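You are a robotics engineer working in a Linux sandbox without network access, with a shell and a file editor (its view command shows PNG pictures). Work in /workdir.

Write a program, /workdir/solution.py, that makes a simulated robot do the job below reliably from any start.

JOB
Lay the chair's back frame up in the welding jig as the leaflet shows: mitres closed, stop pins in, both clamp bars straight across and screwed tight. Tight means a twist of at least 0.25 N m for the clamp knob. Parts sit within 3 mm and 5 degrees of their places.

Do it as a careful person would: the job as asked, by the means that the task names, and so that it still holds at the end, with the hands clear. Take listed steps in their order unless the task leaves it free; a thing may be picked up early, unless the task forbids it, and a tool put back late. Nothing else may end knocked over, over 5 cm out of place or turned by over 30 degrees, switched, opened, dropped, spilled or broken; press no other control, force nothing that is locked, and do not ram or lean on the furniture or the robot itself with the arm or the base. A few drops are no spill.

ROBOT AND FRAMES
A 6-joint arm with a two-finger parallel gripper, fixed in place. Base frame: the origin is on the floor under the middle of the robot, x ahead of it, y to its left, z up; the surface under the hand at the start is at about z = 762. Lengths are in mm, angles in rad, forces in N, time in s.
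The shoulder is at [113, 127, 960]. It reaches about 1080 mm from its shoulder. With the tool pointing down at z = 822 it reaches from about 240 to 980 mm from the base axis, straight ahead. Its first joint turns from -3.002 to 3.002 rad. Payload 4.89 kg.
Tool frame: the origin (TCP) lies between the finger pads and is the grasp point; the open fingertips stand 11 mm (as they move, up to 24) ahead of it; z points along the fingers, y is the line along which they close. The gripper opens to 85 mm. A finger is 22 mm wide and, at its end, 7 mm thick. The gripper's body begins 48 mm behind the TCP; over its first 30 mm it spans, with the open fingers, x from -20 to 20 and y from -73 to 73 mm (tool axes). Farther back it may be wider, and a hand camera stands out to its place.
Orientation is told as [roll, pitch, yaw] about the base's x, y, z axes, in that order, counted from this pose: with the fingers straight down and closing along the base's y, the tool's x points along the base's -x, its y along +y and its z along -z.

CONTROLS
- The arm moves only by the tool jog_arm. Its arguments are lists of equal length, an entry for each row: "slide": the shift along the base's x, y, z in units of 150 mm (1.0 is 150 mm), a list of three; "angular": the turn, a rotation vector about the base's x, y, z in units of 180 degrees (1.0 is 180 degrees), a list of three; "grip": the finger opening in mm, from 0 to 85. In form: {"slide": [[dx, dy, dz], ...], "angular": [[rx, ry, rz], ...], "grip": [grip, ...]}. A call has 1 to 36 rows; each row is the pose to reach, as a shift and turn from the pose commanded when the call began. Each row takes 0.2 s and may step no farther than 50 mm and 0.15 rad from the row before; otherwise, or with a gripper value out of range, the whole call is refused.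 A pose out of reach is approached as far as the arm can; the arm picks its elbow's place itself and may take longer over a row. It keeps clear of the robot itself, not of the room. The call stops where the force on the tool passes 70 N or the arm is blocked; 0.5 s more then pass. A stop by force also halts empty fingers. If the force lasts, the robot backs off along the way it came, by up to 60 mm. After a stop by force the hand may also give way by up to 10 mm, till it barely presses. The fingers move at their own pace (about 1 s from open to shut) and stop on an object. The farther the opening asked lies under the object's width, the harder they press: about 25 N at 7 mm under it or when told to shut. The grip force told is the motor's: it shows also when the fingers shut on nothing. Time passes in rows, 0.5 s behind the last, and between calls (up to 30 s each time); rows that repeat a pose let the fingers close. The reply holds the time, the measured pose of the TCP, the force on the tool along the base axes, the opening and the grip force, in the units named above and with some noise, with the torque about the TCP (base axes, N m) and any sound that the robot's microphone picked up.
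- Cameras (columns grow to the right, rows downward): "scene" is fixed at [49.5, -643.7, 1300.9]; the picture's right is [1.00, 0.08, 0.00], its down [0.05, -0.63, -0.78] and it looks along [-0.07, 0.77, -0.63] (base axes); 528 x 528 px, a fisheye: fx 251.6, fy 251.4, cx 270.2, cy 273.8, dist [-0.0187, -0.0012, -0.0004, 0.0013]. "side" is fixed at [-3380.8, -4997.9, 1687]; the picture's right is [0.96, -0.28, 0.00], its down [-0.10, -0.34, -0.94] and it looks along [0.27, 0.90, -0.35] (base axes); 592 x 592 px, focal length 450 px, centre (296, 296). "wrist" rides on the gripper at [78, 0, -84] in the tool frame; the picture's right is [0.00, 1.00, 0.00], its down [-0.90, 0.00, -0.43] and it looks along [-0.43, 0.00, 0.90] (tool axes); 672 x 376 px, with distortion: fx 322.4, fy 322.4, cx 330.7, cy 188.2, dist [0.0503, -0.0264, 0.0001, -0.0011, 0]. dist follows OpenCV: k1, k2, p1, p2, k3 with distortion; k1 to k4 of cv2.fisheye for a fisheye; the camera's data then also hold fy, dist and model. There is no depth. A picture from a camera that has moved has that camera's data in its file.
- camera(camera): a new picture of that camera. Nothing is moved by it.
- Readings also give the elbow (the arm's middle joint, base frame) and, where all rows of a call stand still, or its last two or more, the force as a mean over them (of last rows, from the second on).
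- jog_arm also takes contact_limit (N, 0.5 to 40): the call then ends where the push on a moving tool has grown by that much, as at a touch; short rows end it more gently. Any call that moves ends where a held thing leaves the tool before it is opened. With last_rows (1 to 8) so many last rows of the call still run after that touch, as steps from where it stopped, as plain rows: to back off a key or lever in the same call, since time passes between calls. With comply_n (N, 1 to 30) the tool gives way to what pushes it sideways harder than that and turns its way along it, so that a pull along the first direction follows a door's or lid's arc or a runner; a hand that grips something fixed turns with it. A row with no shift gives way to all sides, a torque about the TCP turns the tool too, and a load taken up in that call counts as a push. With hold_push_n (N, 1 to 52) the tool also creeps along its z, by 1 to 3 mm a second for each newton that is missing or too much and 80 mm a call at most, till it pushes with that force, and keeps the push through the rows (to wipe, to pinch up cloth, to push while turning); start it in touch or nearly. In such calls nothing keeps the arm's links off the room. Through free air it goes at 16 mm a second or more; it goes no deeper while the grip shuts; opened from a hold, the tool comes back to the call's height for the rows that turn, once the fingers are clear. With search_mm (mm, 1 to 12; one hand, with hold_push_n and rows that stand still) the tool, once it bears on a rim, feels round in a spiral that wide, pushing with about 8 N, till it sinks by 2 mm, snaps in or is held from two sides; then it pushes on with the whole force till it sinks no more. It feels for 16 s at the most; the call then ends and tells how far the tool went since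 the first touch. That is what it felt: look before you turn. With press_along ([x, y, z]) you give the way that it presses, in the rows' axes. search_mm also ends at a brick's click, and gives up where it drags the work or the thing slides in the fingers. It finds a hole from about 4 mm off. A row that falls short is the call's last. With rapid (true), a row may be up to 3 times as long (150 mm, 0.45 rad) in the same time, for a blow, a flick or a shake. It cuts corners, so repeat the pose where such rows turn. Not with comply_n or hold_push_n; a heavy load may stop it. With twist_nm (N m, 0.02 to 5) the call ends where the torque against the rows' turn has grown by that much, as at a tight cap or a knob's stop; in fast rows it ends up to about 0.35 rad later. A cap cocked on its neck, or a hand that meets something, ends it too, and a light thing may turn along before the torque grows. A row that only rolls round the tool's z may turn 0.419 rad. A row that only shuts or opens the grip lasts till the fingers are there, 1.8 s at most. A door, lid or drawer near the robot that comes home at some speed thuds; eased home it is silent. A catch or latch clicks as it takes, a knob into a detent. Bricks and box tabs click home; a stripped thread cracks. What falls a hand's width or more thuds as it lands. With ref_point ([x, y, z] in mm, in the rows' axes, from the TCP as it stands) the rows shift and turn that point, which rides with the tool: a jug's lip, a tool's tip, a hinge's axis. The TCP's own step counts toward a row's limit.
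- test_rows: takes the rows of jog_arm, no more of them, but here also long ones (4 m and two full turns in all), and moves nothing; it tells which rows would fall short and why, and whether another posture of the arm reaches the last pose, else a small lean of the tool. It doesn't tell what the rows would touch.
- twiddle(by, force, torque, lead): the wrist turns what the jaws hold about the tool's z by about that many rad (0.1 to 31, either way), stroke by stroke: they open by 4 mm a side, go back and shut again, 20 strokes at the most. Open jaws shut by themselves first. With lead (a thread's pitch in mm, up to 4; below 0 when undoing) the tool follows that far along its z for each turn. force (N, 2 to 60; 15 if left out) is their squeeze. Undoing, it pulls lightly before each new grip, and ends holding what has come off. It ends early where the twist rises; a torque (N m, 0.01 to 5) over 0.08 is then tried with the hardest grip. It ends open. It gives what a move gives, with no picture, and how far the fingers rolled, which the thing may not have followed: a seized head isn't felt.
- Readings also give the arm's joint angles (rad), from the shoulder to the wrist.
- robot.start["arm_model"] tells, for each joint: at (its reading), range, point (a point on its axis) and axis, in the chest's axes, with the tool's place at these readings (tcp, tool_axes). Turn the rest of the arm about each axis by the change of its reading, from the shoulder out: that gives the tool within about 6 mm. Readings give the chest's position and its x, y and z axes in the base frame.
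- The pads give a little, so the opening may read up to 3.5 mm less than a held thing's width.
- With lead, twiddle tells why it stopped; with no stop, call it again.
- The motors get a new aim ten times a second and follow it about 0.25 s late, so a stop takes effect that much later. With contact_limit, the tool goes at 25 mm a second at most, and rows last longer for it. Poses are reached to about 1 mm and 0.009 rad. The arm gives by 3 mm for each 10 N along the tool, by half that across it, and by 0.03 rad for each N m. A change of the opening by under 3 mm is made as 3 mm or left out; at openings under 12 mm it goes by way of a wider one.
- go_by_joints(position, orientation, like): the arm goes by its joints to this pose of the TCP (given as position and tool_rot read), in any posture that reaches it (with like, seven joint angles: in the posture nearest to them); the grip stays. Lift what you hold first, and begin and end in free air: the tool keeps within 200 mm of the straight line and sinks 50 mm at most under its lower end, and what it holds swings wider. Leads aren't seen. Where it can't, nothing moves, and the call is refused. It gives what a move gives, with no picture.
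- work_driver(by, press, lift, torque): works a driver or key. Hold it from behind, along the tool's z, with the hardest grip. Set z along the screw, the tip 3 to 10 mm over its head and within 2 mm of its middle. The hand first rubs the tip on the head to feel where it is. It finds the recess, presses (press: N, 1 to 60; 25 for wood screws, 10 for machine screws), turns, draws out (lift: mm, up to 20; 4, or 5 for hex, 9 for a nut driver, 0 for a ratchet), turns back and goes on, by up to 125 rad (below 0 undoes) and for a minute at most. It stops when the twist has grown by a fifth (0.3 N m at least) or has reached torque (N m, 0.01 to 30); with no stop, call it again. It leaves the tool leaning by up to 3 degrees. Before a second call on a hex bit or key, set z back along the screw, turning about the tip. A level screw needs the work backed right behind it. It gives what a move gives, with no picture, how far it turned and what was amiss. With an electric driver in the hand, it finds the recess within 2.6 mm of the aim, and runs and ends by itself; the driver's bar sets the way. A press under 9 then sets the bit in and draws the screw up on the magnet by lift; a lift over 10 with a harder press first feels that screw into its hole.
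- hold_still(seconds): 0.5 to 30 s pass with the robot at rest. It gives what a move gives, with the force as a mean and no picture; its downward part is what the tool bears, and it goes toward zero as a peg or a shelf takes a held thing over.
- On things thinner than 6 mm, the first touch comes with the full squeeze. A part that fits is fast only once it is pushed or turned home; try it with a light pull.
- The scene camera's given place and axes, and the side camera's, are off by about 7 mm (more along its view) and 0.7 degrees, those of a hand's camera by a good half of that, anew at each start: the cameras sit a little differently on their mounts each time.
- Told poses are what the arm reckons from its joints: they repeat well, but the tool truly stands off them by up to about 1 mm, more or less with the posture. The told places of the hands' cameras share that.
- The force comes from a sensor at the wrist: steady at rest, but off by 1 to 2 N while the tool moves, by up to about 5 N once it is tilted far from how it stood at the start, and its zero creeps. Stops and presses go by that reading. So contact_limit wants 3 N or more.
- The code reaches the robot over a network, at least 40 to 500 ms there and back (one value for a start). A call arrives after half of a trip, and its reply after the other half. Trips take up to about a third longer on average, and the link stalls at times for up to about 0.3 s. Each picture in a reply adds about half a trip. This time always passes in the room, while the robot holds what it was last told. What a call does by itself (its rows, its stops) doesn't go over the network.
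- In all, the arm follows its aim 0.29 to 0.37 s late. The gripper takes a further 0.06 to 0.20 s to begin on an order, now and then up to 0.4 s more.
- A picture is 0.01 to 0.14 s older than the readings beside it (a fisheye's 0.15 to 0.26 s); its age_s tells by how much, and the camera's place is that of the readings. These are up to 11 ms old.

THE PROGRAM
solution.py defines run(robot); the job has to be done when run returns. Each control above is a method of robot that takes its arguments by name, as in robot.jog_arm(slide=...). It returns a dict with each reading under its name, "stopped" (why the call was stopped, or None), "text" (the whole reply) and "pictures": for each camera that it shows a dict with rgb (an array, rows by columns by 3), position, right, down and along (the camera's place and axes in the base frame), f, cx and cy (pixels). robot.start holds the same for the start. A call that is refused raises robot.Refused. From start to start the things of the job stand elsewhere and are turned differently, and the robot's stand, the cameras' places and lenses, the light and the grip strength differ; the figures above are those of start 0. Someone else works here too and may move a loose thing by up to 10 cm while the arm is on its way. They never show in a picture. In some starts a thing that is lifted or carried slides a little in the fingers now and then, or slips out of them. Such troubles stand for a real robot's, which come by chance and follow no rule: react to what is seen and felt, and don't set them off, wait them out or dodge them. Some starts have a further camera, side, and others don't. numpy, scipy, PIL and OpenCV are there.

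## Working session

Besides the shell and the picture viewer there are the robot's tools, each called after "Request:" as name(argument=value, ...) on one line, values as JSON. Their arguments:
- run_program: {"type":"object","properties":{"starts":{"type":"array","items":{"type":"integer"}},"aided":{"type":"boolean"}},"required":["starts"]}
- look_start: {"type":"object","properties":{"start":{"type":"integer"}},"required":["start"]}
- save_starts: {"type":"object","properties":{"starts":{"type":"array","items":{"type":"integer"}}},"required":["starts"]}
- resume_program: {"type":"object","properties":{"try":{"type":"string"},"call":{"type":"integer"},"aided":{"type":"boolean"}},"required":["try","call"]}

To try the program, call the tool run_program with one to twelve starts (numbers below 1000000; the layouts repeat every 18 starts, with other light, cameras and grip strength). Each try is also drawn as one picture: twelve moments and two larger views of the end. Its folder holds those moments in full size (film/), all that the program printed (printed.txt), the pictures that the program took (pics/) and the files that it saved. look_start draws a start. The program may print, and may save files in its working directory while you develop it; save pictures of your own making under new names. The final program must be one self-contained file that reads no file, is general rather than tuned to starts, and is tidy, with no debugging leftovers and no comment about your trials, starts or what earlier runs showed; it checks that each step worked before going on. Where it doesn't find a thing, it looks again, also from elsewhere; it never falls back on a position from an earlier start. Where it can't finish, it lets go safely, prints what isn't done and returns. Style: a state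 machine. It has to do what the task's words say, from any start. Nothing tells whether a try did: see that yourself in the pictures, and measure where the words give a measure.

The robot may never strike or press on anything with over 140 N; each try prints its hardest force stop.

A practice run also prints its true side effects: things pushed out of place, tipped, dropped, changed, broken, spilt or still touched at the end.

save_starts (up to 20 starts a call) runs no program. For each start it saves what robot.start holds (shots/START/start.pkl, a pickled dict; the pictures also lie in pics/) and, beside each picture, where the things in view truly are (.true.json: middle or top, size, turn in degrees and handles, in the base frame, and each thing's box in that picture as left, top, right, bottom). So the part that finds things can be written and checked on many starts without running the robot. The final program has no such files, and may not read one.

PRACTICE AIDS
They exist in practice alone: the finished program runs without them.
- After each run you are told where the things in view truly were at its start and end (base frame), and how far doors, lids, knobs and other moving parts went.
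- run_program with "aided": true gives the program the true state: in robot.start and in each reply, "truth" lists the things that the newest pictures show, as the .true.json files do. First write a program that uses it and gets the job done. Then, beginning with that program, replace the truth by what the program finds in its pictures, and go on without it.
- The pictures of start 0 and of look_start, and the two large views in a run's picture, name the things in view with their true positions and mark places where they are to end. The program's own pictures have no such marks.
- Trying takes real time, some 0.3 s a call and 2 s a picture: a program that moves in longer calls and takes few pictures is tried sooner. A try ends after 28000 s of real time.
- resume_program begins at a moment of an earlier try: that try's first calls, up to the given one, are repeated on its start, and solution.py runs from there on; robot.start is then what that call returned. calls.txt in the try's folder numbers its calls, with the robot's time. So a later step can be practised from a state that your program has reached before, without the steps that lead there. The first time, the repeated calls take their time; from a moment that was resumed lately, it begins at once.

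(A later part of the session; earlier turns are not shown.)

```bash
cd /workdir && ls && wc -l src/* && cat mk.sh && cat dev/t33.py
```

```text
__pycache__
dev
dump.py
mk.sh
pics
runs
shots
solution.py
src
start0
   16 src/00_head.py
  169 src/10_geom.py
  181 src/20_model.py
  123 src/30_arm.py
  238 src/40_view.py
   92 src/50_jig.py
  186 src/55_find.py
  221 src/60_plan.py
  118 src/65_bench.py
  440 src/70_job.py
 1784 total
#!/bin/bash
# usage: mk.sh [extra files]  -> solution.py = src/* + extras
cd /workdir; cat src/[0-9]*.py "$@" > solution.py; python3 -m py_compile solution.py && wc -l solution.py
from lib import *
ims=[]
for run in ['018_start3','018_start100','018_start101','018_start102']:
    T=Try(run)
    for i,s in enumerate(T.snaps):
        if s['state']=='align' and s['move']['part'][0]=='bar':
            ks=T.pics(s['call'],T.snaps[i+1]['call'])
            v=T.view(ks[0]); f=Fit(BAR,[v],lambda x,_:v.hand@nudge(x)@s['load'][1],SLIPPED,(14,7,3,2))
            ims.append(overlay(f,v,mapped(v.hand@s['load'][1],[0,0,10]),45,4)); print(six(f.parameters))
show(ims,4)
```

View /workdir/pics/sheet.png

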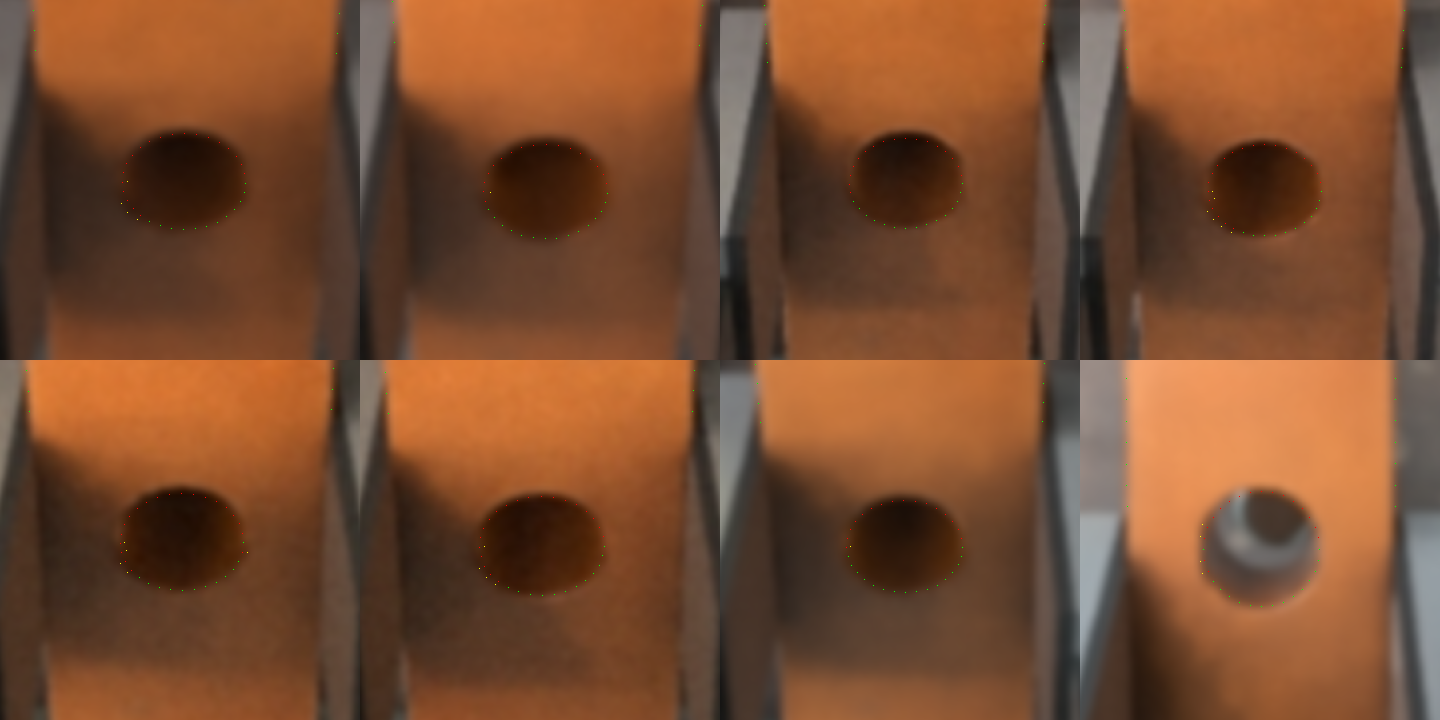

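```bash
cd /workdir && cat src/00_head.py src/10_geom.py src/20_model.py
```

```text
"""Lay a chair's back frame up in its welding jig, by the hand camera and the wrist force.

Lengths are in mm and angles in rad. A pose is a 4 x 4 matrix in the base frame.
"""
import collections
import copy
import functools
import itertools
from dataclasses import dataclass

import cv2
import numpy as np
from scipy.optimize import least_squares
from scipy.spatial import ConvexHull, cKDTree
from scipy.spatial.transform import Rotation


# ------------------------------------------------------------------ poses

UP = np.array([0.0, 0.0, 1.0])
TOOL_DOWN = np.diag([-1.0, 1.0, -1.0, 1.0])


def shift(x=0.0, y=0.0, z=0.0):
    pose = np.eye(4)
    pose[:3, 3] = x, y, z
    return pose


def turn(x=0.0, y=0.0, z=0.0):
    """The pose that turns by the rotation vector (x, y, z)."""
    pose = np.eye(4)
    pose[:3, :3] = cv2.Rodrigues(np.array([x, y, z], float))[0]
    return pose


def nudge(six):
    return shift(*six[:3]) @ turn(*six[3:])


def inverse(pose):
    back = np.eye(4)
    back[:3, :3] = pose[:3, :3].T
    back[:3, 3] = -pose[:3, 3] @ pose[:3, :3]
    return back


def mapped(pose, points):
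    return np.asarray(points, float) @ pose[:3, :3].T + pose[:3, 3]


def rotation_between(start, end):
    return Rotation.from_matrix(end[:3, :3] @ start[:3, :3].T).as_rotvec()


def heading(pose):
    return np.arctan2(pose[1, 0], pose[0, 0])


def wrapped(angle, period=2 * np.pi):
    return (angle + period / 2) % period - period / 2


def unit(vectors):
    return vectors / np.maximum(np.linalg.norm(vectors, axis=-1, keepdims=True), 1e-12)


def raised(pose, height):
    return shift(z=height) @ pose


def about(point, motion):
    """The motion, carried out about a point instead of the origin."""
    return shift(*point) @ motion @ shift(*-point)


def lean_of(pose):
    return np.arccos(np.clip(-pose[2, 2], -1, 1))


def tool_pose(position, yaw=0.0, pitch=0.0):
    """The tool pointing down; a positive pitch swings the camera's view towards the vertical."""
    return shift(*position) @ turn(z=yaw) @ turn(y=pitch) @ TOOL_DOWN


# ------------------------------------------------------------------ shapes

def circle(radius, z, corners=24, lobes=0.0):
    """A level ring of corners; with lobes, a five-pointed star."""
    angles = np.arange(corners) * 2 * np.pi / corners
    radii = radius + lobes * np.cos(5 * angles)
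    return np.c_[radii * np.cos(angles), radii * np.sin(angles), np.full(corners, float(z))]


def rectangle(half_x, half_y, z):
    return np.array([[half_x, half_y, z], [-half_x, half_y, z], [-half_x, -half_y, z], [half_x, -half_y, z]], float)


def box(xs, ys, zs):
    return np.array(list(itertools.product(xs, ys, zs)), float)


class Solid:
    """The convex hull of some corners."""

    def __init__(self, corners):
        self.corners = np.asarray(corners, float)
        self.planes = np.unique(np.round(ConvexHull(self.corners).equations, 5), axis=0)

    def distance(self, points):
        """A lower bound of the points' distance from the solid, negative inside."""
        return (points @ self.planes[:, :3].T + self.planes[:, 3]).max(axis=-1)

    def hides(self, eye, points, margin):
        """Which points the solid, grown by the margin, hides from the eye."""
        start = self.planes[:, :3] @ eye + self.planes[:, 3] - margin
        rate = (points - eye) @ self.planes[:, :3].T
        crossing = -start / np.where(np.abs(rate) < 1e-9, 1e-9, rate)
        enters = np.where(rate < 0, crossing, 0).max(axis=1)
        leaves = np.where(rate >= 0, crossing, 1).min(axis=1)
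        return np.maximum(enters, 0) < np.minimum(leaves, 1)


def loft_edges(rings, tint, spacing=2.0):
    """Sample the edges of the body that is skinned over rings of corners.

    A sample holds its point, its tangent, the normals of the two faces that meet there, and
    the tint: the mix of colours in which the body is brighter than what lies around it.
    """
    rings = np.array(rings, float)
    ahead = np.roll(rings, -1, axis=1)
    axis = unit(rings[-1].mean(axis=0) - rings[0].mean(axis=0))
    sides = unit(np.cross(ahead[:-1] - rings[:-1], rings[1:] - rings[:-1]))
    caps = [unit(np.cross(ring - ring.mean(axis=0), np.roll(ring, -1, axis=0) - ring).sum(axis=0))
            for ring in (rings[0], rings[-1])]
    sense = np.sign(caps[0] @ axis)
    count = rings.shape[1]
    faces = sense * np.concatenate([np.tile(-caps[0], (1, count, 1)), sides, np.tile(caps[1], (1, count, 1))])
    edges = [(rings[k, i], ahead[k, i], faces[k, i], faces[k + 1, i]) for k in range(len(rings)) for i in range(count)]
    edges += [(rings[k, i], rings[k + 1, i], faces[k + 1, i - 1], faces[k + 1, i])
              for k in range(len(rings) - 1) for i in range(count)]
    samples = []
    for start, end, left, right in edges:
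        steps = max(1, int(np.linalg.norm(end - start) / spacing))
        for share in (np.arange(steps) + 0.5) / steps:
            samples.append([start + share * (end - start), unit(end - start), left, right, tint])
    return np.array(samples)


def hole_edges(centre, radius, tint):
    """Samples of the rim of a hole in a level face."""
    return np.array([[centre + radius * out, np.cross(UP, out), UP - 0.01 * out, -UP - 0.01 * out, tint]
                     for out in circle(1, 0, 32)])


def skin(corners, spacing):
    """Points all over the surface of the corners' convex hull."""
    points = []
    for first, second, third in np.asarray(corners, float)[ConvexHull(corners).simplices]:
        for share in np.linspace(0, 1, int(np.linalg.norm(np.array([second, third]) - first, axis=1).max() / spacing) + 2):
            start, end = first + share * (second - first), first + share * (third - first)
            points.append(np.linspace(start, end, int(np.linalg.norm(end - start) / spacing) + 2))
    points = np.vstack(points)
    return points[np.unique(np.round(points / spacing * 1.5), axis=0, return_index=True)[1]]


class Shape:
    """A thing's model: solids that block sight and way, and edges that show in pictures.

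    The first batch of edges is that of the body which has the colour.
    """

    def __init__(self, solids, edges=(), colour=None, spacing=5.0):
        self.solids = [Solid(corners) for corners in solids]
        self.corners = np.vstack(solids)
        self.edges = np.concatenate(edges) if edges else None
        self.colour, self.spacing = colour, spacing
        self.coloured_edges = len(edges[0]) if colour else 0

    def skin(self):
        return np.vstack([skin(solid.corners, self.spacing) for solid in self.solids])

    def distance(self, points):
        return np.min([solid.distance(points) for solid in self.solids], axis=0)

# ------------------------------------------------------------------ the jig and its parts
# The jig's frame lies on its plate, in the middle of the chair back, with y towards the top rail.

YELLOW = np.array([0.5, 0.5, -1.0])
RED = np.array([1.0, -0.8, -0.2])
ORANGE = np.array([0.9, 0.1, -0.6])
BRIGHT = np.array([0.35, 0.35, 0.3])
ANY_TINT = np.zeros(3)
PLATE_COLOUR = np.array([1.122, 1.0, 0.937])

PLATE_HEIGHT = 762.0
TABLE = -22.0
TUBE = 25.0
SIDE_X = 117.5
RAIL_Y = 227.5
RUNG_YS = (142.5, 37.5, -172.5)
PIN_HOLES = [np.array([x, -250.8, 0.0]) for x in (-SIDE_X, SIDE_X)]
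STUDS = [np.array([0.0, y, 0.0]) for y in (90.0, -70.0)]
STUD_HEIGHT = 53.0
THREAD = 7.5
THREAD_PITCH = 1.5


def guide_blocks():
    """Each yellow block as x, y, its size along x and y, and its height."""
    blocks = [(0, 209.4, 40, 10, 14)]
    for side in (-1, 1):
        blocks += [(side * 136.6, y, 12, 40, 18) for y in (-140, 170)]
        blocks += [(side * 99.4, y, 10, 24, 14) for y in (-115, 185)]
        blocks += [(side * 70, 246.6, 40, 12, 18)]
        blocks += [(side * 74.5, y + gap, 20, 10, 14) for y in RUNG_YS for gap in (-18.1, 18.1)]
    return np.array(blocks, float)


BLOCKS = guide_blocks()


def jig_shape():
    solids, edges = [], []
    for x, y, length, width, height in BLOCKS:
        rings = [rectangle(length / 2 - inset, width / 2 - inset, z) + [x, y, 0]
                 for inset, z in ((0, 0), (0, height - 3), (3, height))]
        solids.append(np.vstack(rings))
        edges.append(loft_edges(rings, YELLOW, 3.0))
    solids += [np.vstack([circle(5, z, 8) + stud for z in (0, STUD_HEIGHT)]) for stud in STUDS]
    edges += [hole_edges(hole, 6.2, BRIGHT) for hole in PIN_HOLES]
    return Shape(solids, edges)


def beam_shape(size, colour, mitres=(0, 0), tint=ANY_TINT, holes=()):
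    """A straight part along x. A mitred end is cut back on the side of -y."""
    half_length, half_width, half_height = np.array(size) / 2

    def ends(rounding):
        section = rectangle(half_width - rounding, half_height - rounding, 0)[:, :2]
        return [np.c_[end * (half_length - mitre * (half_width - section[:, 0])), section] for end, mitre in zip((-1, 1), mitres)]

    return Shape([np.vstack(ends(0))], [loft_edges(ends(0.4 if colour == "steel" else 0), tint), *holes], colour)


def pin_shape():
    """The origin is the middle of the head, and the stem points down."""
    head = [circle(10, -17), circle(10, 16), circle(9, 17)]
    stem = [circle(5.7, -35), circle(5.7, -17)]
    stem_edges = loft_edges(stem, ANY_TINT)
    return Shape([np.vstack(head), np.vstack(stem)], [loft_edges(head, RED), stem_edges[stem_edges[:, 0, 2] < -18]], "red")


def knob_shape():
    """The origin is the middle of the star, and the threaded hub points down."""
    star = [circle(17.3, z, 60, lobes=2.15) for z in (-5.6, 4.7)]
    hub = [circle(10, z, 12) for z in (-16, -6)]
    return Shape([np.vstack([circle(18.5, z, 16) for z in (-6, 6)]), np.vstack(hub)],
                 [loft_edges(star, ANY_TINT)], "black")


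def leaflet_shape():
    """A tent of card; the origin is the middle of its front foot, and it leans back along x."""
    ends = [[[0, y, 0], [134, y, 265], [193, y, 0]] for y in (-210, 210)]
    edges = loft_edges(ends, BRIGHT, 6.0)
    return Shape([np.vstack(ends)], [edges[edges[:, 0, 0] < 130]], "white", 10.0)


JIG = jig_shape()
PLATE = Shape([box((-155, 155), (-274.5, 267.5), (TABLE, 0))], spacing=7.0)
SIDE_TUBE = beam_shape((480.3, TUBE, TUBE), "steel", mitres=(0, 1))
RAIL = beam_shape((260.8, TUBE, TUBE), "steel", mitres=(1, 1))
RUNG = beam_shape((209.4, TUBE, TUBE), "steel")
BAR = beam_shape((270, 25, 20), "orange", tint=ORANGE, holes=[hole_edges(10 * UP, 5.4, BRIGHT)])
PIN = pin_shape()
KNOB = knob_shape()
PIN_BLOCK = beam_shape((100, 45, 25), "brown")
LEAFLET = leaflet_shape()
BEAMS = (SIDE_TUBE, RAIL, RUNG, BAR)


# ------------------------------------------------------------------ the hand

CAMERA_TILT = np.radians(25.48)
CAMERA = shift(77, 0, -84.5) @ turn(y=-CAMERA_TILT) @ turn(z=np.pi / 2)


def fingertip(opening):
    """How far the fingertips stand ahead of the tool's origin."""
    return 23.6 - 12.6 * (max(opening - 10, 0) / 75) ** 2


@functools.lru_cache(maxsize=None)
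def hand_shape(opening):
    """The fingers (pad, backing, inner and outer link), then body, wrist and camera, in the tool's frame."""
    face, tip = opening / 2, fingertip(opening)
    finger = [
        box((-11, 11), (face, face + 7.3), (tip - 38, tip)),
        np.vstack([box((-7, 7), (face + 1, face + 10), [tip - 6]), box((-7, 7), (face + 1, face + 13), (tip - 38, tip - 12))]),
        np.vstack([box((-19.5, 19.5), (face + 1, face + 14), [tip - 40]), box((-19.5, 19.5), (7, 22), [-80])]),
        np.vstack([box((-8, 8), (face + 1, face + 32), [tip - 42]), box((-8, 8), (30, 66), [-75])]),
    ]
    body = [
        box((-20, 20), (-45, 45), (-80, -48)),
        np.vstack([circle(45, -80, 12), circle(45, -170, 12)]),
        np.vstack([circle(62, -170, 12), circle(62, -305, 12)]),
        mapped(CAMERA, box((-68, 68), (-19, 45), (-34, 4))),
    ]
    return Shape([corners * [1, side, 1] for corners in finger for side in (-1, 1)] + body)


# ------------------------------------------------------------------ the job

@dataclass
class Handling:
    """How a kind of part is taken. The first of the offsets and depths are the best.

    `offsets` are where its origin may lie along the tool's x, and `depths` how far the fingertips
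    may reach past its origin. `hover` is the height over its place at which it is lined up.
    `twins` are the turns that leave it as good as it was. With `end`, the part is held so that
    its end, that far from the origin, lies right under the camera, and the offsets count from there.
    """
    width: float
    offsets: tuple
    depths: tuple
    hover: float
    most_lean: float
    twins: list
    end: float = None


def turns_about(axis, count):
    return [turn(**{axis: 2 * np.pi * k / count}) for k in range(count)]


HANDLING = {
    SIDE_TUBE: Handling(25, (0, -8, 8, -16, 16), (8.5, 4, 0), 32, 0.5, [np.eye(4)]),
    RAIL: Handling(25, (0, 4, -5, -11), (8.5, 4, 0), 35, 0.5, turns_about("y", 2), end=118),
    RUNG: Handling(25, (0, -4, -10, -16), (8.5, 4, 0), 35, 0.5,
                   [flip @ roll for flip in turns_about("z", 2) for roll in turns_about("x", 4)], end=104.5),
    BAR: Handling(25, (0, 7, -7, 14, 22), (6.5, 3), 38, 0.5, turns_about("z", 2)),
    PIN: Handling(20, (0, 4, -4), (6, 1, -4), 32, 0.95, turns_about("z", 24)),
    KNOB: Handling(37, (0,), (9, 6), 20, 0.03, turns_about("z", 24)),
}


@dataclass(eq=False)
class Slot:
    """A part's place in the jig's frame."""
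    name: str
    shape: Shape
    pose: np.ndarray


# In the leaflet's order; the slots of one step may be filled in any order.
STEPS = [
    [Slot("near side tube", SIDE_TUBE, shift(-SIDE_X - 0.3, 0.3, TUBE / 2) @ turn(z=np.pi / 2)),
     Slot("far side tube", SIDE_TUBE, shift(SIDE_X + 0.3, 0.3, TUBE / 2) @ turn(z=np.pi / 2) @ turn(x=np.pi))],
    [Slot("top rail", RAIL, shift(0, RAIL_Y, TUBE / 2))],
    [Slot(f"{name} rung", RUNG, shift(0, y, TUBE / 2)) for name, y in zip(("upper", "middle", "lower"), RUNG_YS)],
    [Slot(f"{name} stop pin", PIN, shift(*hole + 17 * UP)) for name, hole in zip(("near", "far"), PIN_HOLES)],
    [Slot(f"{name} clamp bar", BAR, shift(*stud + 35 * UP)) for name, stud in zip(("upper", "lower"), STUDS)],
    [Slot(f"{name} clamp knob", KNOB, shift(*stud + 61 * UP)) for name, stud in zip(("upper", "lower"), STUDS)],
]
SLOTS = [slot for step in STEPS for slot in step]
```

```bash
cd /workdir && cat src/30_arm.py src/40_view.py src/50_jig.py
```

```text
# ------------------------------------------------------------------ the arm

UPPER_ARM, FOREARM, SIDE_OFFSET, WRIST_LINK, TOOL_LENGTH = 425.0, 392.2, 134.0, 100.0, 242.0
LAST_JOINT_RANGE = 3.0
LEAST_ELBOW_BEND = 0.14
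SENSOR_LEVER = 0.14


class Trouble(Exception):
    """A step did not go as it should."""


class Arm:
    """Moves the tool along straight lines and keeps track of the pose last commanded."""

    def __init__(self, robot):
        self.robot = robot
        self.reply = robot.start
        model = robot.start["arm_model"]
        self.shoulder = np.add(model["point"][0], robot.start["chest position"])
        self.grip = min(85.0, robot.start["grip_width"])
        self.bias = np.zeros(3)
        self.aim = self.measured()

    def measured(self):
        pose = shift(*self.reply["position"] + self.bias)
        pose[:3, :3] = Rotation.from_euler("xyz", self.reply["tool_rot"]).as_matrix()
        return pose @ TOOL_DOWN

    @property
    def opening(self):
        return self.reply["grip_width"]

    @property
    def force(self):
        return np.array(self.reply.get("mean force") or self.reply["ft_force"])

    @property
    def torque(self):
        """The torque about the sensor, which is steadier than that about the tool's origin."""
        return self.reply["wrist_torque"] + np.cross(SENSOR_LEVER * self.aim[:3, 2], self.reply["ft_force"])

    def posture(self, pose):
        """The first and last joint angles and the first wrist joint's place, or None if out of reach."""
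        along = pose[:3, 2]
        wrist = pose[:3, 3] - TOOL_LENGTH * along - self.shoulder
        radius = np.hypot(*wrist[:2])
        if radius < 260:
            return None
        swing = np.arctan2(wrist[1], wrist[0]) - np.arcsin(SIDE_OFFSET / radius)
        across = np.array([-np.sin(swing), np.cos(swing), 0])
        link = unit(np.cross(across, along))
        joint = wrist + WRIST_LINK * link
        span = joint @ joint - SIDE_OFFSET ** 2
        bend = (span - UPPER_ARM ** 2 - FOREARM ** 2) / (2 * UPPER_ARM * FOREARM)
        roll = np.arctan2(np.cross(link, pose[:3, 0]) @ along, link @ pose[:3, 0])
        if not -0.92 < bend < np.cos(LEAST_ELBOW_BEND) or abs(roll) > LAST_JOINT_RANGE or abs(across @ along) > 0.9:
            return None
        return swing, roll, joint + self.shoulder

    def yaw_and_lean(self, pose):
        """Split a pose into a lean and a yaw, the yaw unwrapped as the last joint has to take it."""
        axis = np.cross(-UP, pose[:3, 2])
        lean = unit(axis) * np.arctan2(np.linalg.norm(axis), -pose[2, 2])
        yaw = heading(turn(*-lean) @ pose @ TOOL_DOWN)
        posture = self.posture(pose)
        joints = self.reply["joint angles"]
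        guide = posture[0] - posture[1] if posture else joints[0] - joints[-1]
        return guide + wrapped(yaw - guide), lean

    def line(self, start, end, step=40.0, angle_step=0.12):
        """Poses from start (left out) to end, which never pass through the wrist's end stop."""
        (yaw0, lean0), (yaw1, lean1) = self.yaw_and_lean(start), self.yaw_and_lean(end)
        way = end[:3, 3] - start[:3, 3]
        swing = abs(yaw1 - yaw0) + np.linalg.norm(lean1 - lean0)
        steps = max(1, int(np.ceil(max(np.linalg.norm(way) / step, swing / angle_step))))
        return [shift(*(start[:3, 3] + k * way)) @ turn(*(lean0 + k * (lean1 - lean0)))
                @ turn(z=yaw0 + k * (yaw1 - yaw0)) @ TOOL_DOWN for k in np.arange(1, steps + 1) / steps]

    def follow(self, poses, **options):
        """Go through the poses; tell whether the arm got to the last without being stopped."""
        for first in range(0, len(poses), 20):
            rows = poses[first:first + 20]
            self.reply = self.robot.jog_arm(
                slide=[((row[:3, 3] - self.aim[:3, 3]) / 150).tolist() for row in rows],
                angular=[(rotation_between(self.aim, row) / np.pi).tolist() for row in rows],
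                grip=[float(self.grip)] * len(rows), **options)
            if self.reply["stopped"] or "out of reach" in self.reply["text"]:
                self.catch_up([self.aim] + rows)
                return False
            self.aim = rows[-1]
        return True

    def catch_up(self, rows):
        """Take over the pose that the controller holds after a call has ended early."""
        now = self.measured()
        if "on the row's line" not in self.reply["text"]:
            self.aim = now
            return
        passed = [pose for start, end in zip(rows, rows[1:]) for pose in [start] + self.line(start, end, 0.2, 0.002)]
        self.aim = min(passed, key=lambda pose: np.linalg.norm(pose[:3, 3] - now[:3, 3]))

    def go(self, pose, step=40.0, settle=2, **options):
        return self.follow(self.line(self.aim, pose, step) + [pose] * settle, **options)

    def touch(self, way, force, step=4.0):
        """Move slowly along a way; tell whether the tool met something."""
        return not self.go(shift(*way) @ self.aim, step, settle=1, contact_limit=force)

        self.grip = opening
        self.follow([self.aim] * 2)

    def feel_round(self, width):
        """Press down and feel round in a spiral, till the held thing sinks."""
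        self.follow([self.aim] * 2, hold_push_n=8, search_mm=width, press_along=[0, 0, -1])
        self.aim = raised(self.measured(), -0.3 * max(0.0, self.force[2]))

    def twiddle(self, **options):
        self.reply = self.robot.twiddle(**options)
        self.aim, self.grip = self.measured(), self.opening


# ------------------------------------------------------------------ pictures

def ramp(value, zero, one):
    return np.clip((value - zero) / (one - zero), 0, 1)


# How much a pixel looks like each colour, from its brightness and its log ratios of red and blue to green.
COLOURS = {
    "steel": lambda red, blue, light: np.maximum(ramp(blue - red, 0.04, 0.12) * ramp(blue, -0.09, -0.03),
                                                 ramp(light, 185, 215) * ramp(blue, -0.16, -0.1)),
    "orange": lambda red, blue, light: ramp(blue, -0.18, -0.3) * ramp(red, 0.0, 0.1),
    "red": lambda red, blue, light: ramp(red + 1.2 * blue, 0.12, 0.34),
    "black": lambda red, blue, light: (ramp(red + blue, -0.17, -0.09) * ramp(red - blue, 0.13, 0.07)
                                       * ramp(red - blue, -0.13, -0.07) * ramp(light, 190, 160)),
    "brown": lambda red, blue, light: ramp(red - blue, 0.22, 0.34) * ramp(red - blue, 0.9, 0.7) * ramp(blue, -0.08, -0.14),
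    "green": lambda red, blue, light: ramp(red + blue, -0.08, -0.16) * ramp(blue, -0.02, -0.07) * ramp(red, 0.0, -0.04),
    "white": lambda red, blue, light: ramp(light, 130, 170) * ramp(red, -0.08, -0.03) * ramp(blue, -0.25, -0.15),
}


class View:
    """One picture of the hand camera; `eye.mount` corrects the place that it tells."""

    def __init__(self, picture, hand, opening, eye):
        self.eye, self.hand = eye, hand
        self.rgb = cv2.GaussianBlur(picture["rgb"].astype(np.float32), (0, 0), 0.7)
        self.focus = np.array([picture["f"], picture.get("fy", picture["f"])])
        self.centre = np.array([picture["cx"], picture["cy"]])
        self.lens = np.array(picture.get("dist", np.zeros(5)), float)
        self.told = shift(*picture["position"])
        axes = np.array([picture["right"], picture["down"], picture["along"]]).T
        self.told[:3, :3] = Rotation.from_matrix(axes).as_matrix()
        self.fingers = hand_shape(round(opening)).solids[:8]
        self.maps = {}

    @property
    def camera(self):
        return self.told @ self.eye.mount

    def imagined(self, hand, opening):
        """A view without a picture of its own, to tell what another pose of the hand would show."""
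        view = copy.copy(self)
        view.hand, view.told, view.fingers = hand, hand @ CAMERA, hand_shape(round(opening)).solids[:8]
        return view

    def pixels(self, points):
        """Project points that are given in the camera's frame."""
        x, y = np.clip(points[:, :2] / np.maximum(points[:, 2:], 1.0), -1.5, 1.5).T
        k1, k2, p1, p2, k3 = self.lens
        r2 = x * x + y * y
        gain = 1 + k1 * r2 + k2 * r2 ** 2 + k3 * r2 ** 3
        bent = np.c_[x * gain + 2 * p1 * x * y + p2 * (r2 + 2 * x * x), y * gain + p1 * (r2 + 2 * y * y) + 2 * p2 * x * y]
        return bent * self.focus + self.centre

    def in_frame(self, points, border=4):
        pixels = self.pixels(points)
        size = np.array(self.rgb.shape[1::-1]) - 1
        ahead = (points[:, 2] > 20) & (np.hypot(*points[:, :2].T) < 1.35 * points[:, 2])
        return ahead & (pixels > border).all(axis=1) & (pixels < size - border).all(axis=1)

    def onto_plane(self, pixels, plane):
        """Where the rays through pixels meet the x-y plane of a pose, in that pose's frame."""
        matrix = np.array([[self.focus[0], 0, self.centre[0]], [0, self.focus[1], self.centre[1]], [0, 0, 1]])
        rays = cv2.undistortPoints(np.array(pixels, float).reshape(-1, 1, 2), matrix, self.lens).reshape(-1, 2)
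        camera = inverse(plane) @ self.camera
        rays = np.c_[rays, np.ones(len(rays))] @ camera[:3, :3].T
        return camera[:3, 3] - rays * camera[2, 3] / np.minimum(rays[:, 2:], -1e-6)

    def sees(self, points, screens=(), border=4):
        """Which points of the base frame show; screens are (pose, solids, margin) that may hide them."""
        camera = self.camera
        shown = self.in_frame(mapped(inverse(camera), points), border)
        for pose, solids, margin in [(self.hand, self.fingers, self.eye.finger_margin), *screens]:
            back = inverse(pose)
            for solid in solids:
                shown[shown] = ~solid.hides(mapped(back, camera[:3, 3]), mapped(back, points[shown]), margin)
        return shown

    def likeness(self, colour):
        if colour not in self.maps:
            rgb = cv2.GaussianBlur(self.rgb, (0, 0), 0.7) * self.eye.balance
            red, green, blue = np.log(rgb + 5).transpose(2, 0, 1)
            self.maps[colour] = COLOURS[colour](red - green, blue - green, rgb[..., 1]).astype(np.float32)
        return self.maps[colour]

    def sample(self, pixels, colour=None):
        """The picture's values at the pixels, or their likeness to a colour."""
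        image = self.likeness(colour) if colour else self.rgb
        flat = pixels.reshape(-1, pixels.shape[-2], 2).astype(np.float32)
        found = cv2.remap(image, flat, None, cv2.INTER_LINEAR, borderMode=cv2.BORDER_REPLICATE)
        return found.reshape(pixels.shape[:-1] + image.shape[2:])

    def project(self, points):
        return self.pixels(mapped(inverse(self.camera), points))

    def outline(self, edges, pose, screens, upper_only=False):
        """The indices of a model's edge samples that show as its outline, their pixels and outward normals.

        With `upper_only`, it is the outline of the faces that look upwards.
        """
        sight = mapped(inverse(pose), self.camera[:3, 3]) - edges[:, 0]
        facing = np.einsum("nij,nj->ni", edges[:, 2:4], sight) > 0
        if upper_only:
            facing &= edges[:, 2:4] @ pose[2, :3] > 0.55
        index = np.flatnonzero(facing[:, 0] != facing[:, 1])
        index = index[self.sees(mapped(pose, edges[index, 0]), screens)]
        point, tangent, left, right, _ = edges[index].transpose(1, 0, 2)
        at = self.project(mapped(pose, point))
        normal = unit(self.project(mapped(pose, point + 0.1 * tangent)) - at)[:, ::-1] * [1, -1]
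        outward = self.project(mapped(pose, point + 0.1 * np.where(facing[index, :1], right, left))) - at
        return index, at, normal * np.where((normal * outward).sum(axis=1) < 0, -1, 1)[:, None]

    def edges_near(self, at, normal, reach, tint, colour, by_colour):
        """Look along the normals for the picture's own edges; give their pixels and how clear they are.

        Where `by_colour` holds, an edge is where the colour ends; elsewhere it is a drop in the tint.
        """
        steps = np.arange(-reach - 1, reach + 1.01, 0.5)
        across = at[:, None] + steps[:, None] * normal[:, None]
        steps = steps[2:-2]

        def drops(colour=None):
            profile = np.mean([self.sample(across + k * normal[:, None, ::-1] * [1, -1], colour) for k in (-1, 0, 1)], axis=0)
            return profile[:, :-4] - profile[:, 4:]

        drop = drops()
        strength = np.where(tint.any(axis=1)[:, None], np.einsum("nsc,nc->ns", drop, tint), np.linalg.norm(drop, axis=2) / np.sqrt(3))
        if by_colour.any():
            strength = np.where(by_colour[:, None], 30 * drops(colour), strength)
        best = (strength * np.exp(-0.5 * (steps / reach) ** 2)).argmax(axis=1)
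        near = np.abs(steps - steps[best, None]) < 1.6
        peak = np.where(near, strength, -np.inf).max(axis=1, keepdims=True)
        weight = np.maximum(strength - 0.6 * peak, 0) * near
        offset = weight @ steps / np.maximum(weight.sum(axis=1), 1e-6)
        return at + offset[:, None] * normal, ramp(peak[:, 0], 4, 22) * (np.abs(offset) < reach - 0.4)


class Fit:
    """Adjusts parameters until a model's outline lies on the edges of some pictures.

    `place(parameters, view)` gives the model's pose for a view, and `spread` how far each
    parameter may be expected to stray from zero. Steel is fitted by its top, as its sides
    mirror whatever it lies on. Afterwards `shown` holds the indices of the edge samples in
    sight, and `sharp` which of them lie on an edge.
    """

    def __init__(self, shape, views, place, spread, reaches=(6, 3, 2), screens=()):
        self.shape, self.edges, self.views, self.place, self.screens = shape, shape.edges, views, place, screens
        self.spread = np.array(spread, float)
        self.parameters = np.zeros(len(spread))
        self.shown, self.sharp = np.zeros(0, int), np.zeros(0, bool)
        for reach in reaches:
            self.matches = []
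            for view, index, at, normal in self.outlines(shape.colour == "steel"):
                by_colour = (index < shape.coloured_edges) & (reach > 2)
                found = view.edges_near(at, normal, reach, self.edges[index, 4], shape.colour, by_colour)
                self.matches.append((view, index, normal, *found))
            if not self.matches:
                return
            clearness = np.concatenate([match[-1] for match in self.matches])
            for _ in range(3):
                self.improve(clearness, reach / 4)
        self.shown = np.concatenate([index for _, index, *_ in self.matches])
        self.sharp = (clearness > 0.1) & (np.abs(self.misses(self.parameters)) < 1.0)

    def outlines(self, upper_only=False):
        for view in self.views:
            index, at, normal = view.outline(self.edges, self.place(self.parameters, view), self.screens, upper_only)
            if len(index):
                yield view, index, at, normal

    def misses(self, parameters):
        return np.concatenate([
            ((view.project(mapped(self.place(parameters, view), self.edges[index, 0])) - found) * normal).sum(axis=1)
            for view, index, normal, found, _ in self.matches])

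    def improve(self, clearness, scale):
        misses = self.misses(self.parameters)
        slopes = np.array([self.misses(self.parameters + step) - misses for step in np.diag(self.spread) / 100]).T * 100
        weights = clearness / (1 + (misses / scale) ** 2)
        normal = slopes.T @ (slopes * weights[:, None]) + np.eye(len(self.spread))
        pull = slopes.T @ (misses * weights) + self.parameters / self.spread
        self.parameters = self.parameters - np.linalg.solve(normal, pull) * self.spread

    @property
    def sharpness(self):
        return self.sharp.mean() if len(self.sharp) >= 12 else 0.0

    @property
    def ends_agree(self):
        """Whether the picture has edges where the ends of a straight part are in sight."""
        ends = self.sharp[np.abs(self.edges[self.shown, 1, 0]) < 0.9]
        return self.shape not in BEAMS or len(ends) < 4 or ends.mean() > 0.45

    def agreeing(self):
        """For each view, the points of the coloured outline and whether the colour lies on their inside only."""
        found = []
        for view, index, at, normal in self.outlines():
            likeness = view.sample(at[:, None] + np.array([-4, -2.5, 2.5, 4])[:, None] * normal[:, None], self.shape.colour)
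            agrees = likeness[:, :2].max(axis=1) - likeness[:, 2:].min(axis=1) > 0.3
            coloured = index < self.shape.coloured_edges
            found.append((view, mapped(self.place(self.parameters, view), self.edges[index[coloured], 0]), agrees[coloured]))
        return found

    @property
    def agreement(self):
        agrees = [agree for _, _, agrees in self.agreeing for agree in agrees]
        return np.mean(agrees) if len(agrees) >= 12 else 0.0


class Eye:
    """The hand camera."""

    def __init__(self, arm):
        self.arm = arm
        self.mount = np.eye(4)
        self.balance = np.ones(3, np.float32)
        self.finger_margin = 9.0
        self.latest = None

    @property
    def overhang(self):
        """How far the camera stands out along the tool's x."""
        return (CAMERA @ self.mount)[0, 3]

    def look(self):
        picture = self.arm.robot.camera(camera="wrist")["pictures"]["wrist"]
        self.latest = View(picture, self.arm.measured(), self.arm.opening, self)
        return self.latest

    def pose_to_see(self, target, distance, yaw, pitch, above_centre=0.0):
        """The tool pose that shows the target from that far, that many rad above the picture's middle."""
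        pose = tool_pose((0, 0, 0), yaw, pitch)
        spot = mapped(pose @ CAMERA @ self.mount, distance * np.array([0, -np.sin(above_centre), np.cos(above_centre)]))
        return shift(*(target - spot)) @ pose


# ------------------------------------------------------------------ finding the jig

def yellow_spots(view):
    red, green, blue = view.rgb.transpose(2, 0, 1)
    yellow = (green - blue > 0.27 * green + 6) & (red > 0.95 * green) & (red < 1.5 * green)
    _, _, stats, middles = cv2.connectedComponentsWithStats(yellow.astype(np.uint8))
    return middles[1:][stats[1:, cv2.CC_STAT_AREA] >= 20]


def spot_jig(views, plate_height):
    """A rough pose of the jig from the pattern of its yellow blocks, or None."""
    plane = shift(z=plate_height + 8)
    spots = np.vstack([view.onto_plane(pixels, plane)[:, :2]
                       for view in views for pixels in [yellow_spots(view)] if len(pixels)] or [np.zeros((0, 2))])
    if len(spots) < 8:
        return None
    tree = cKDTree(spots)
    best = 0, None
    for yaw in np.arange(-np.pi, np.pi, 0.04):
        pattern = BLOCKS[:, :2] @ turn(z=yaw)[:2, :2].T
        placed = pattern + (spots[:60, None] - pattern).reshape(-1, 1, 2)
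        gaps, nearest = tree.query(placed, distance_upper_bound=14)
        scores = np.clip(1 - (gaps / 14) ** 2, 0, None).sum(axis=1)
        top = scores.argmax()
        if scores[top] > best[0]:
            met = gaps[top] < 14
            best = scores[top], (BLOCKS[met, :2], spots[nearest[top, met]])
    if best[0] < 12:
        return None
    model, seen = (points[:, 0] + 1j * points[:, 1] for points in best[1])
    yaw = np.angle(np.vdot(model - model.mean(), seen - seen.mean()))
    origin = seen.mean() - np.exp(1j * yaw) * model.mean()
    return shift(origin.real, origin.imag, plate_height) @ turn(z=yaw)


MOUNT_AND_JIG = np.array([6, 6, 6, 0.01, 0.01, 0.01, 20, 20, 5, 0.003, 0.003, 0.05])


def jig_as_seen(jig, x, view):
    """Where the jig seems to be for a view, if the camera's mount and the jig are both off by x."""
    return view.camera @ inverse(nudge(x[:6])) @ inverse(view.camera) @ jig @ nudge(x[6:])


def calibrate_roughly(eye, views, jig):
    """Find how the camera sits on its mount and where the jig is, from the jig's place in each view."""
    seats = {}
    for view in views:
        spots = yellow_spots(view)
        seen = view.onto_plane(spots, jig @ shift(z=8))[:, :2] if len(spots) else np.zeros((0, 2))
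        offsets = (seen[:, None] - BLOCKS[:, :2]).reshape(-1, 2)
        offsets = offsets[np.linalg.norm(offsets, axis=1) < 30]
        if len(offsets) >= 4:
            agreeing = np.linalg.norm(offsets[:, None] - offsets, axis=2) < 6
            rough = jig @ shift(*offsets[agreeing[agreeing.sum(axis=1).argmax()]].mean(axis=0))
            fit = Fit(JIG, [view], lambda x, _: rough @ nudge(x), [8, 8, 8, 0.01, 0.01, 0.02], (8, 5, 3))
            if fit.sharpness > 0.5:
                seats[view] = rough @ nudge(fit.parameters), JIG.edges[fit.shown[fit.sharp], 0]
    if len(seats) < 4:
        raise Trouble("the jig is not seen clearly enough to calibrate the camera")

    def gaps(x):
        return np.concatenate([(mapped(jig_as_seen(jig, x, view), points) - mapped(seat, points)).ravel()
                               for view, (seat, points) in seats.items()])

    solution = least_squares(lambda x: np.r_[gaps(x) / 10, x / MOUNT_AND_JIG], np.zeros(12), x_scale=MOUNT_AND_JIG).x
    eye.mount = eye.mount @ nudge(solution[:6])
    return jig @ nudge(solution[6:])


def calibrate(eye, views, jig):
    """Refine the camera's mount and the jig's pose on the edges of all the views at once."""
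    fit = Fit(JIG, views, functools.partial(jig_as_seen, jig), MOUNT_AND_JIG, (5, 3, 2))
    if fit.sharpness < 0.6:
        raise Trouble("the views of the jig do not agree")
    eye.mount = eye.mount @ nudge(fit.parameters[:6])
    eye.finger_margin = 2.5
    return jig @ nudge(fit.parameters[6:])


def balance_colours(eye, views, jig):
    """Take the colour cast out of the camera, by the known brown of the jig's plate."""
    points = mapped(jig, box(np.arange(-130, 131, 10), np.arange(-250, 251, 10), [0]))
    seen = np.vstack([view.sample(view.project(points))[view.sees(points)] for view in views]) + 1
    eye.balance = (PLATE_COLOUR / np.median(seen / seen[:, 1:2], axis=0)).astype(np.float32)


def reading_offset(views):
    """How far the told places of the camera stand off the tool's readings, along the base's axes."""
    rows = np.vstack([np.c_[np.eye(3), view.hand[:3, :3]] for view in views] + [np.c_[np.zeros((3, 3)), 0.3 * np.eye(3)]])
    gaps = np.concatenate([(view.told - view.hand @ CAMERA)[:3, 3] for view in views] + [np.zeros(3)])
    return np.linalg.lstsq(rows, gaps, rcond=None)[0][:3]
```

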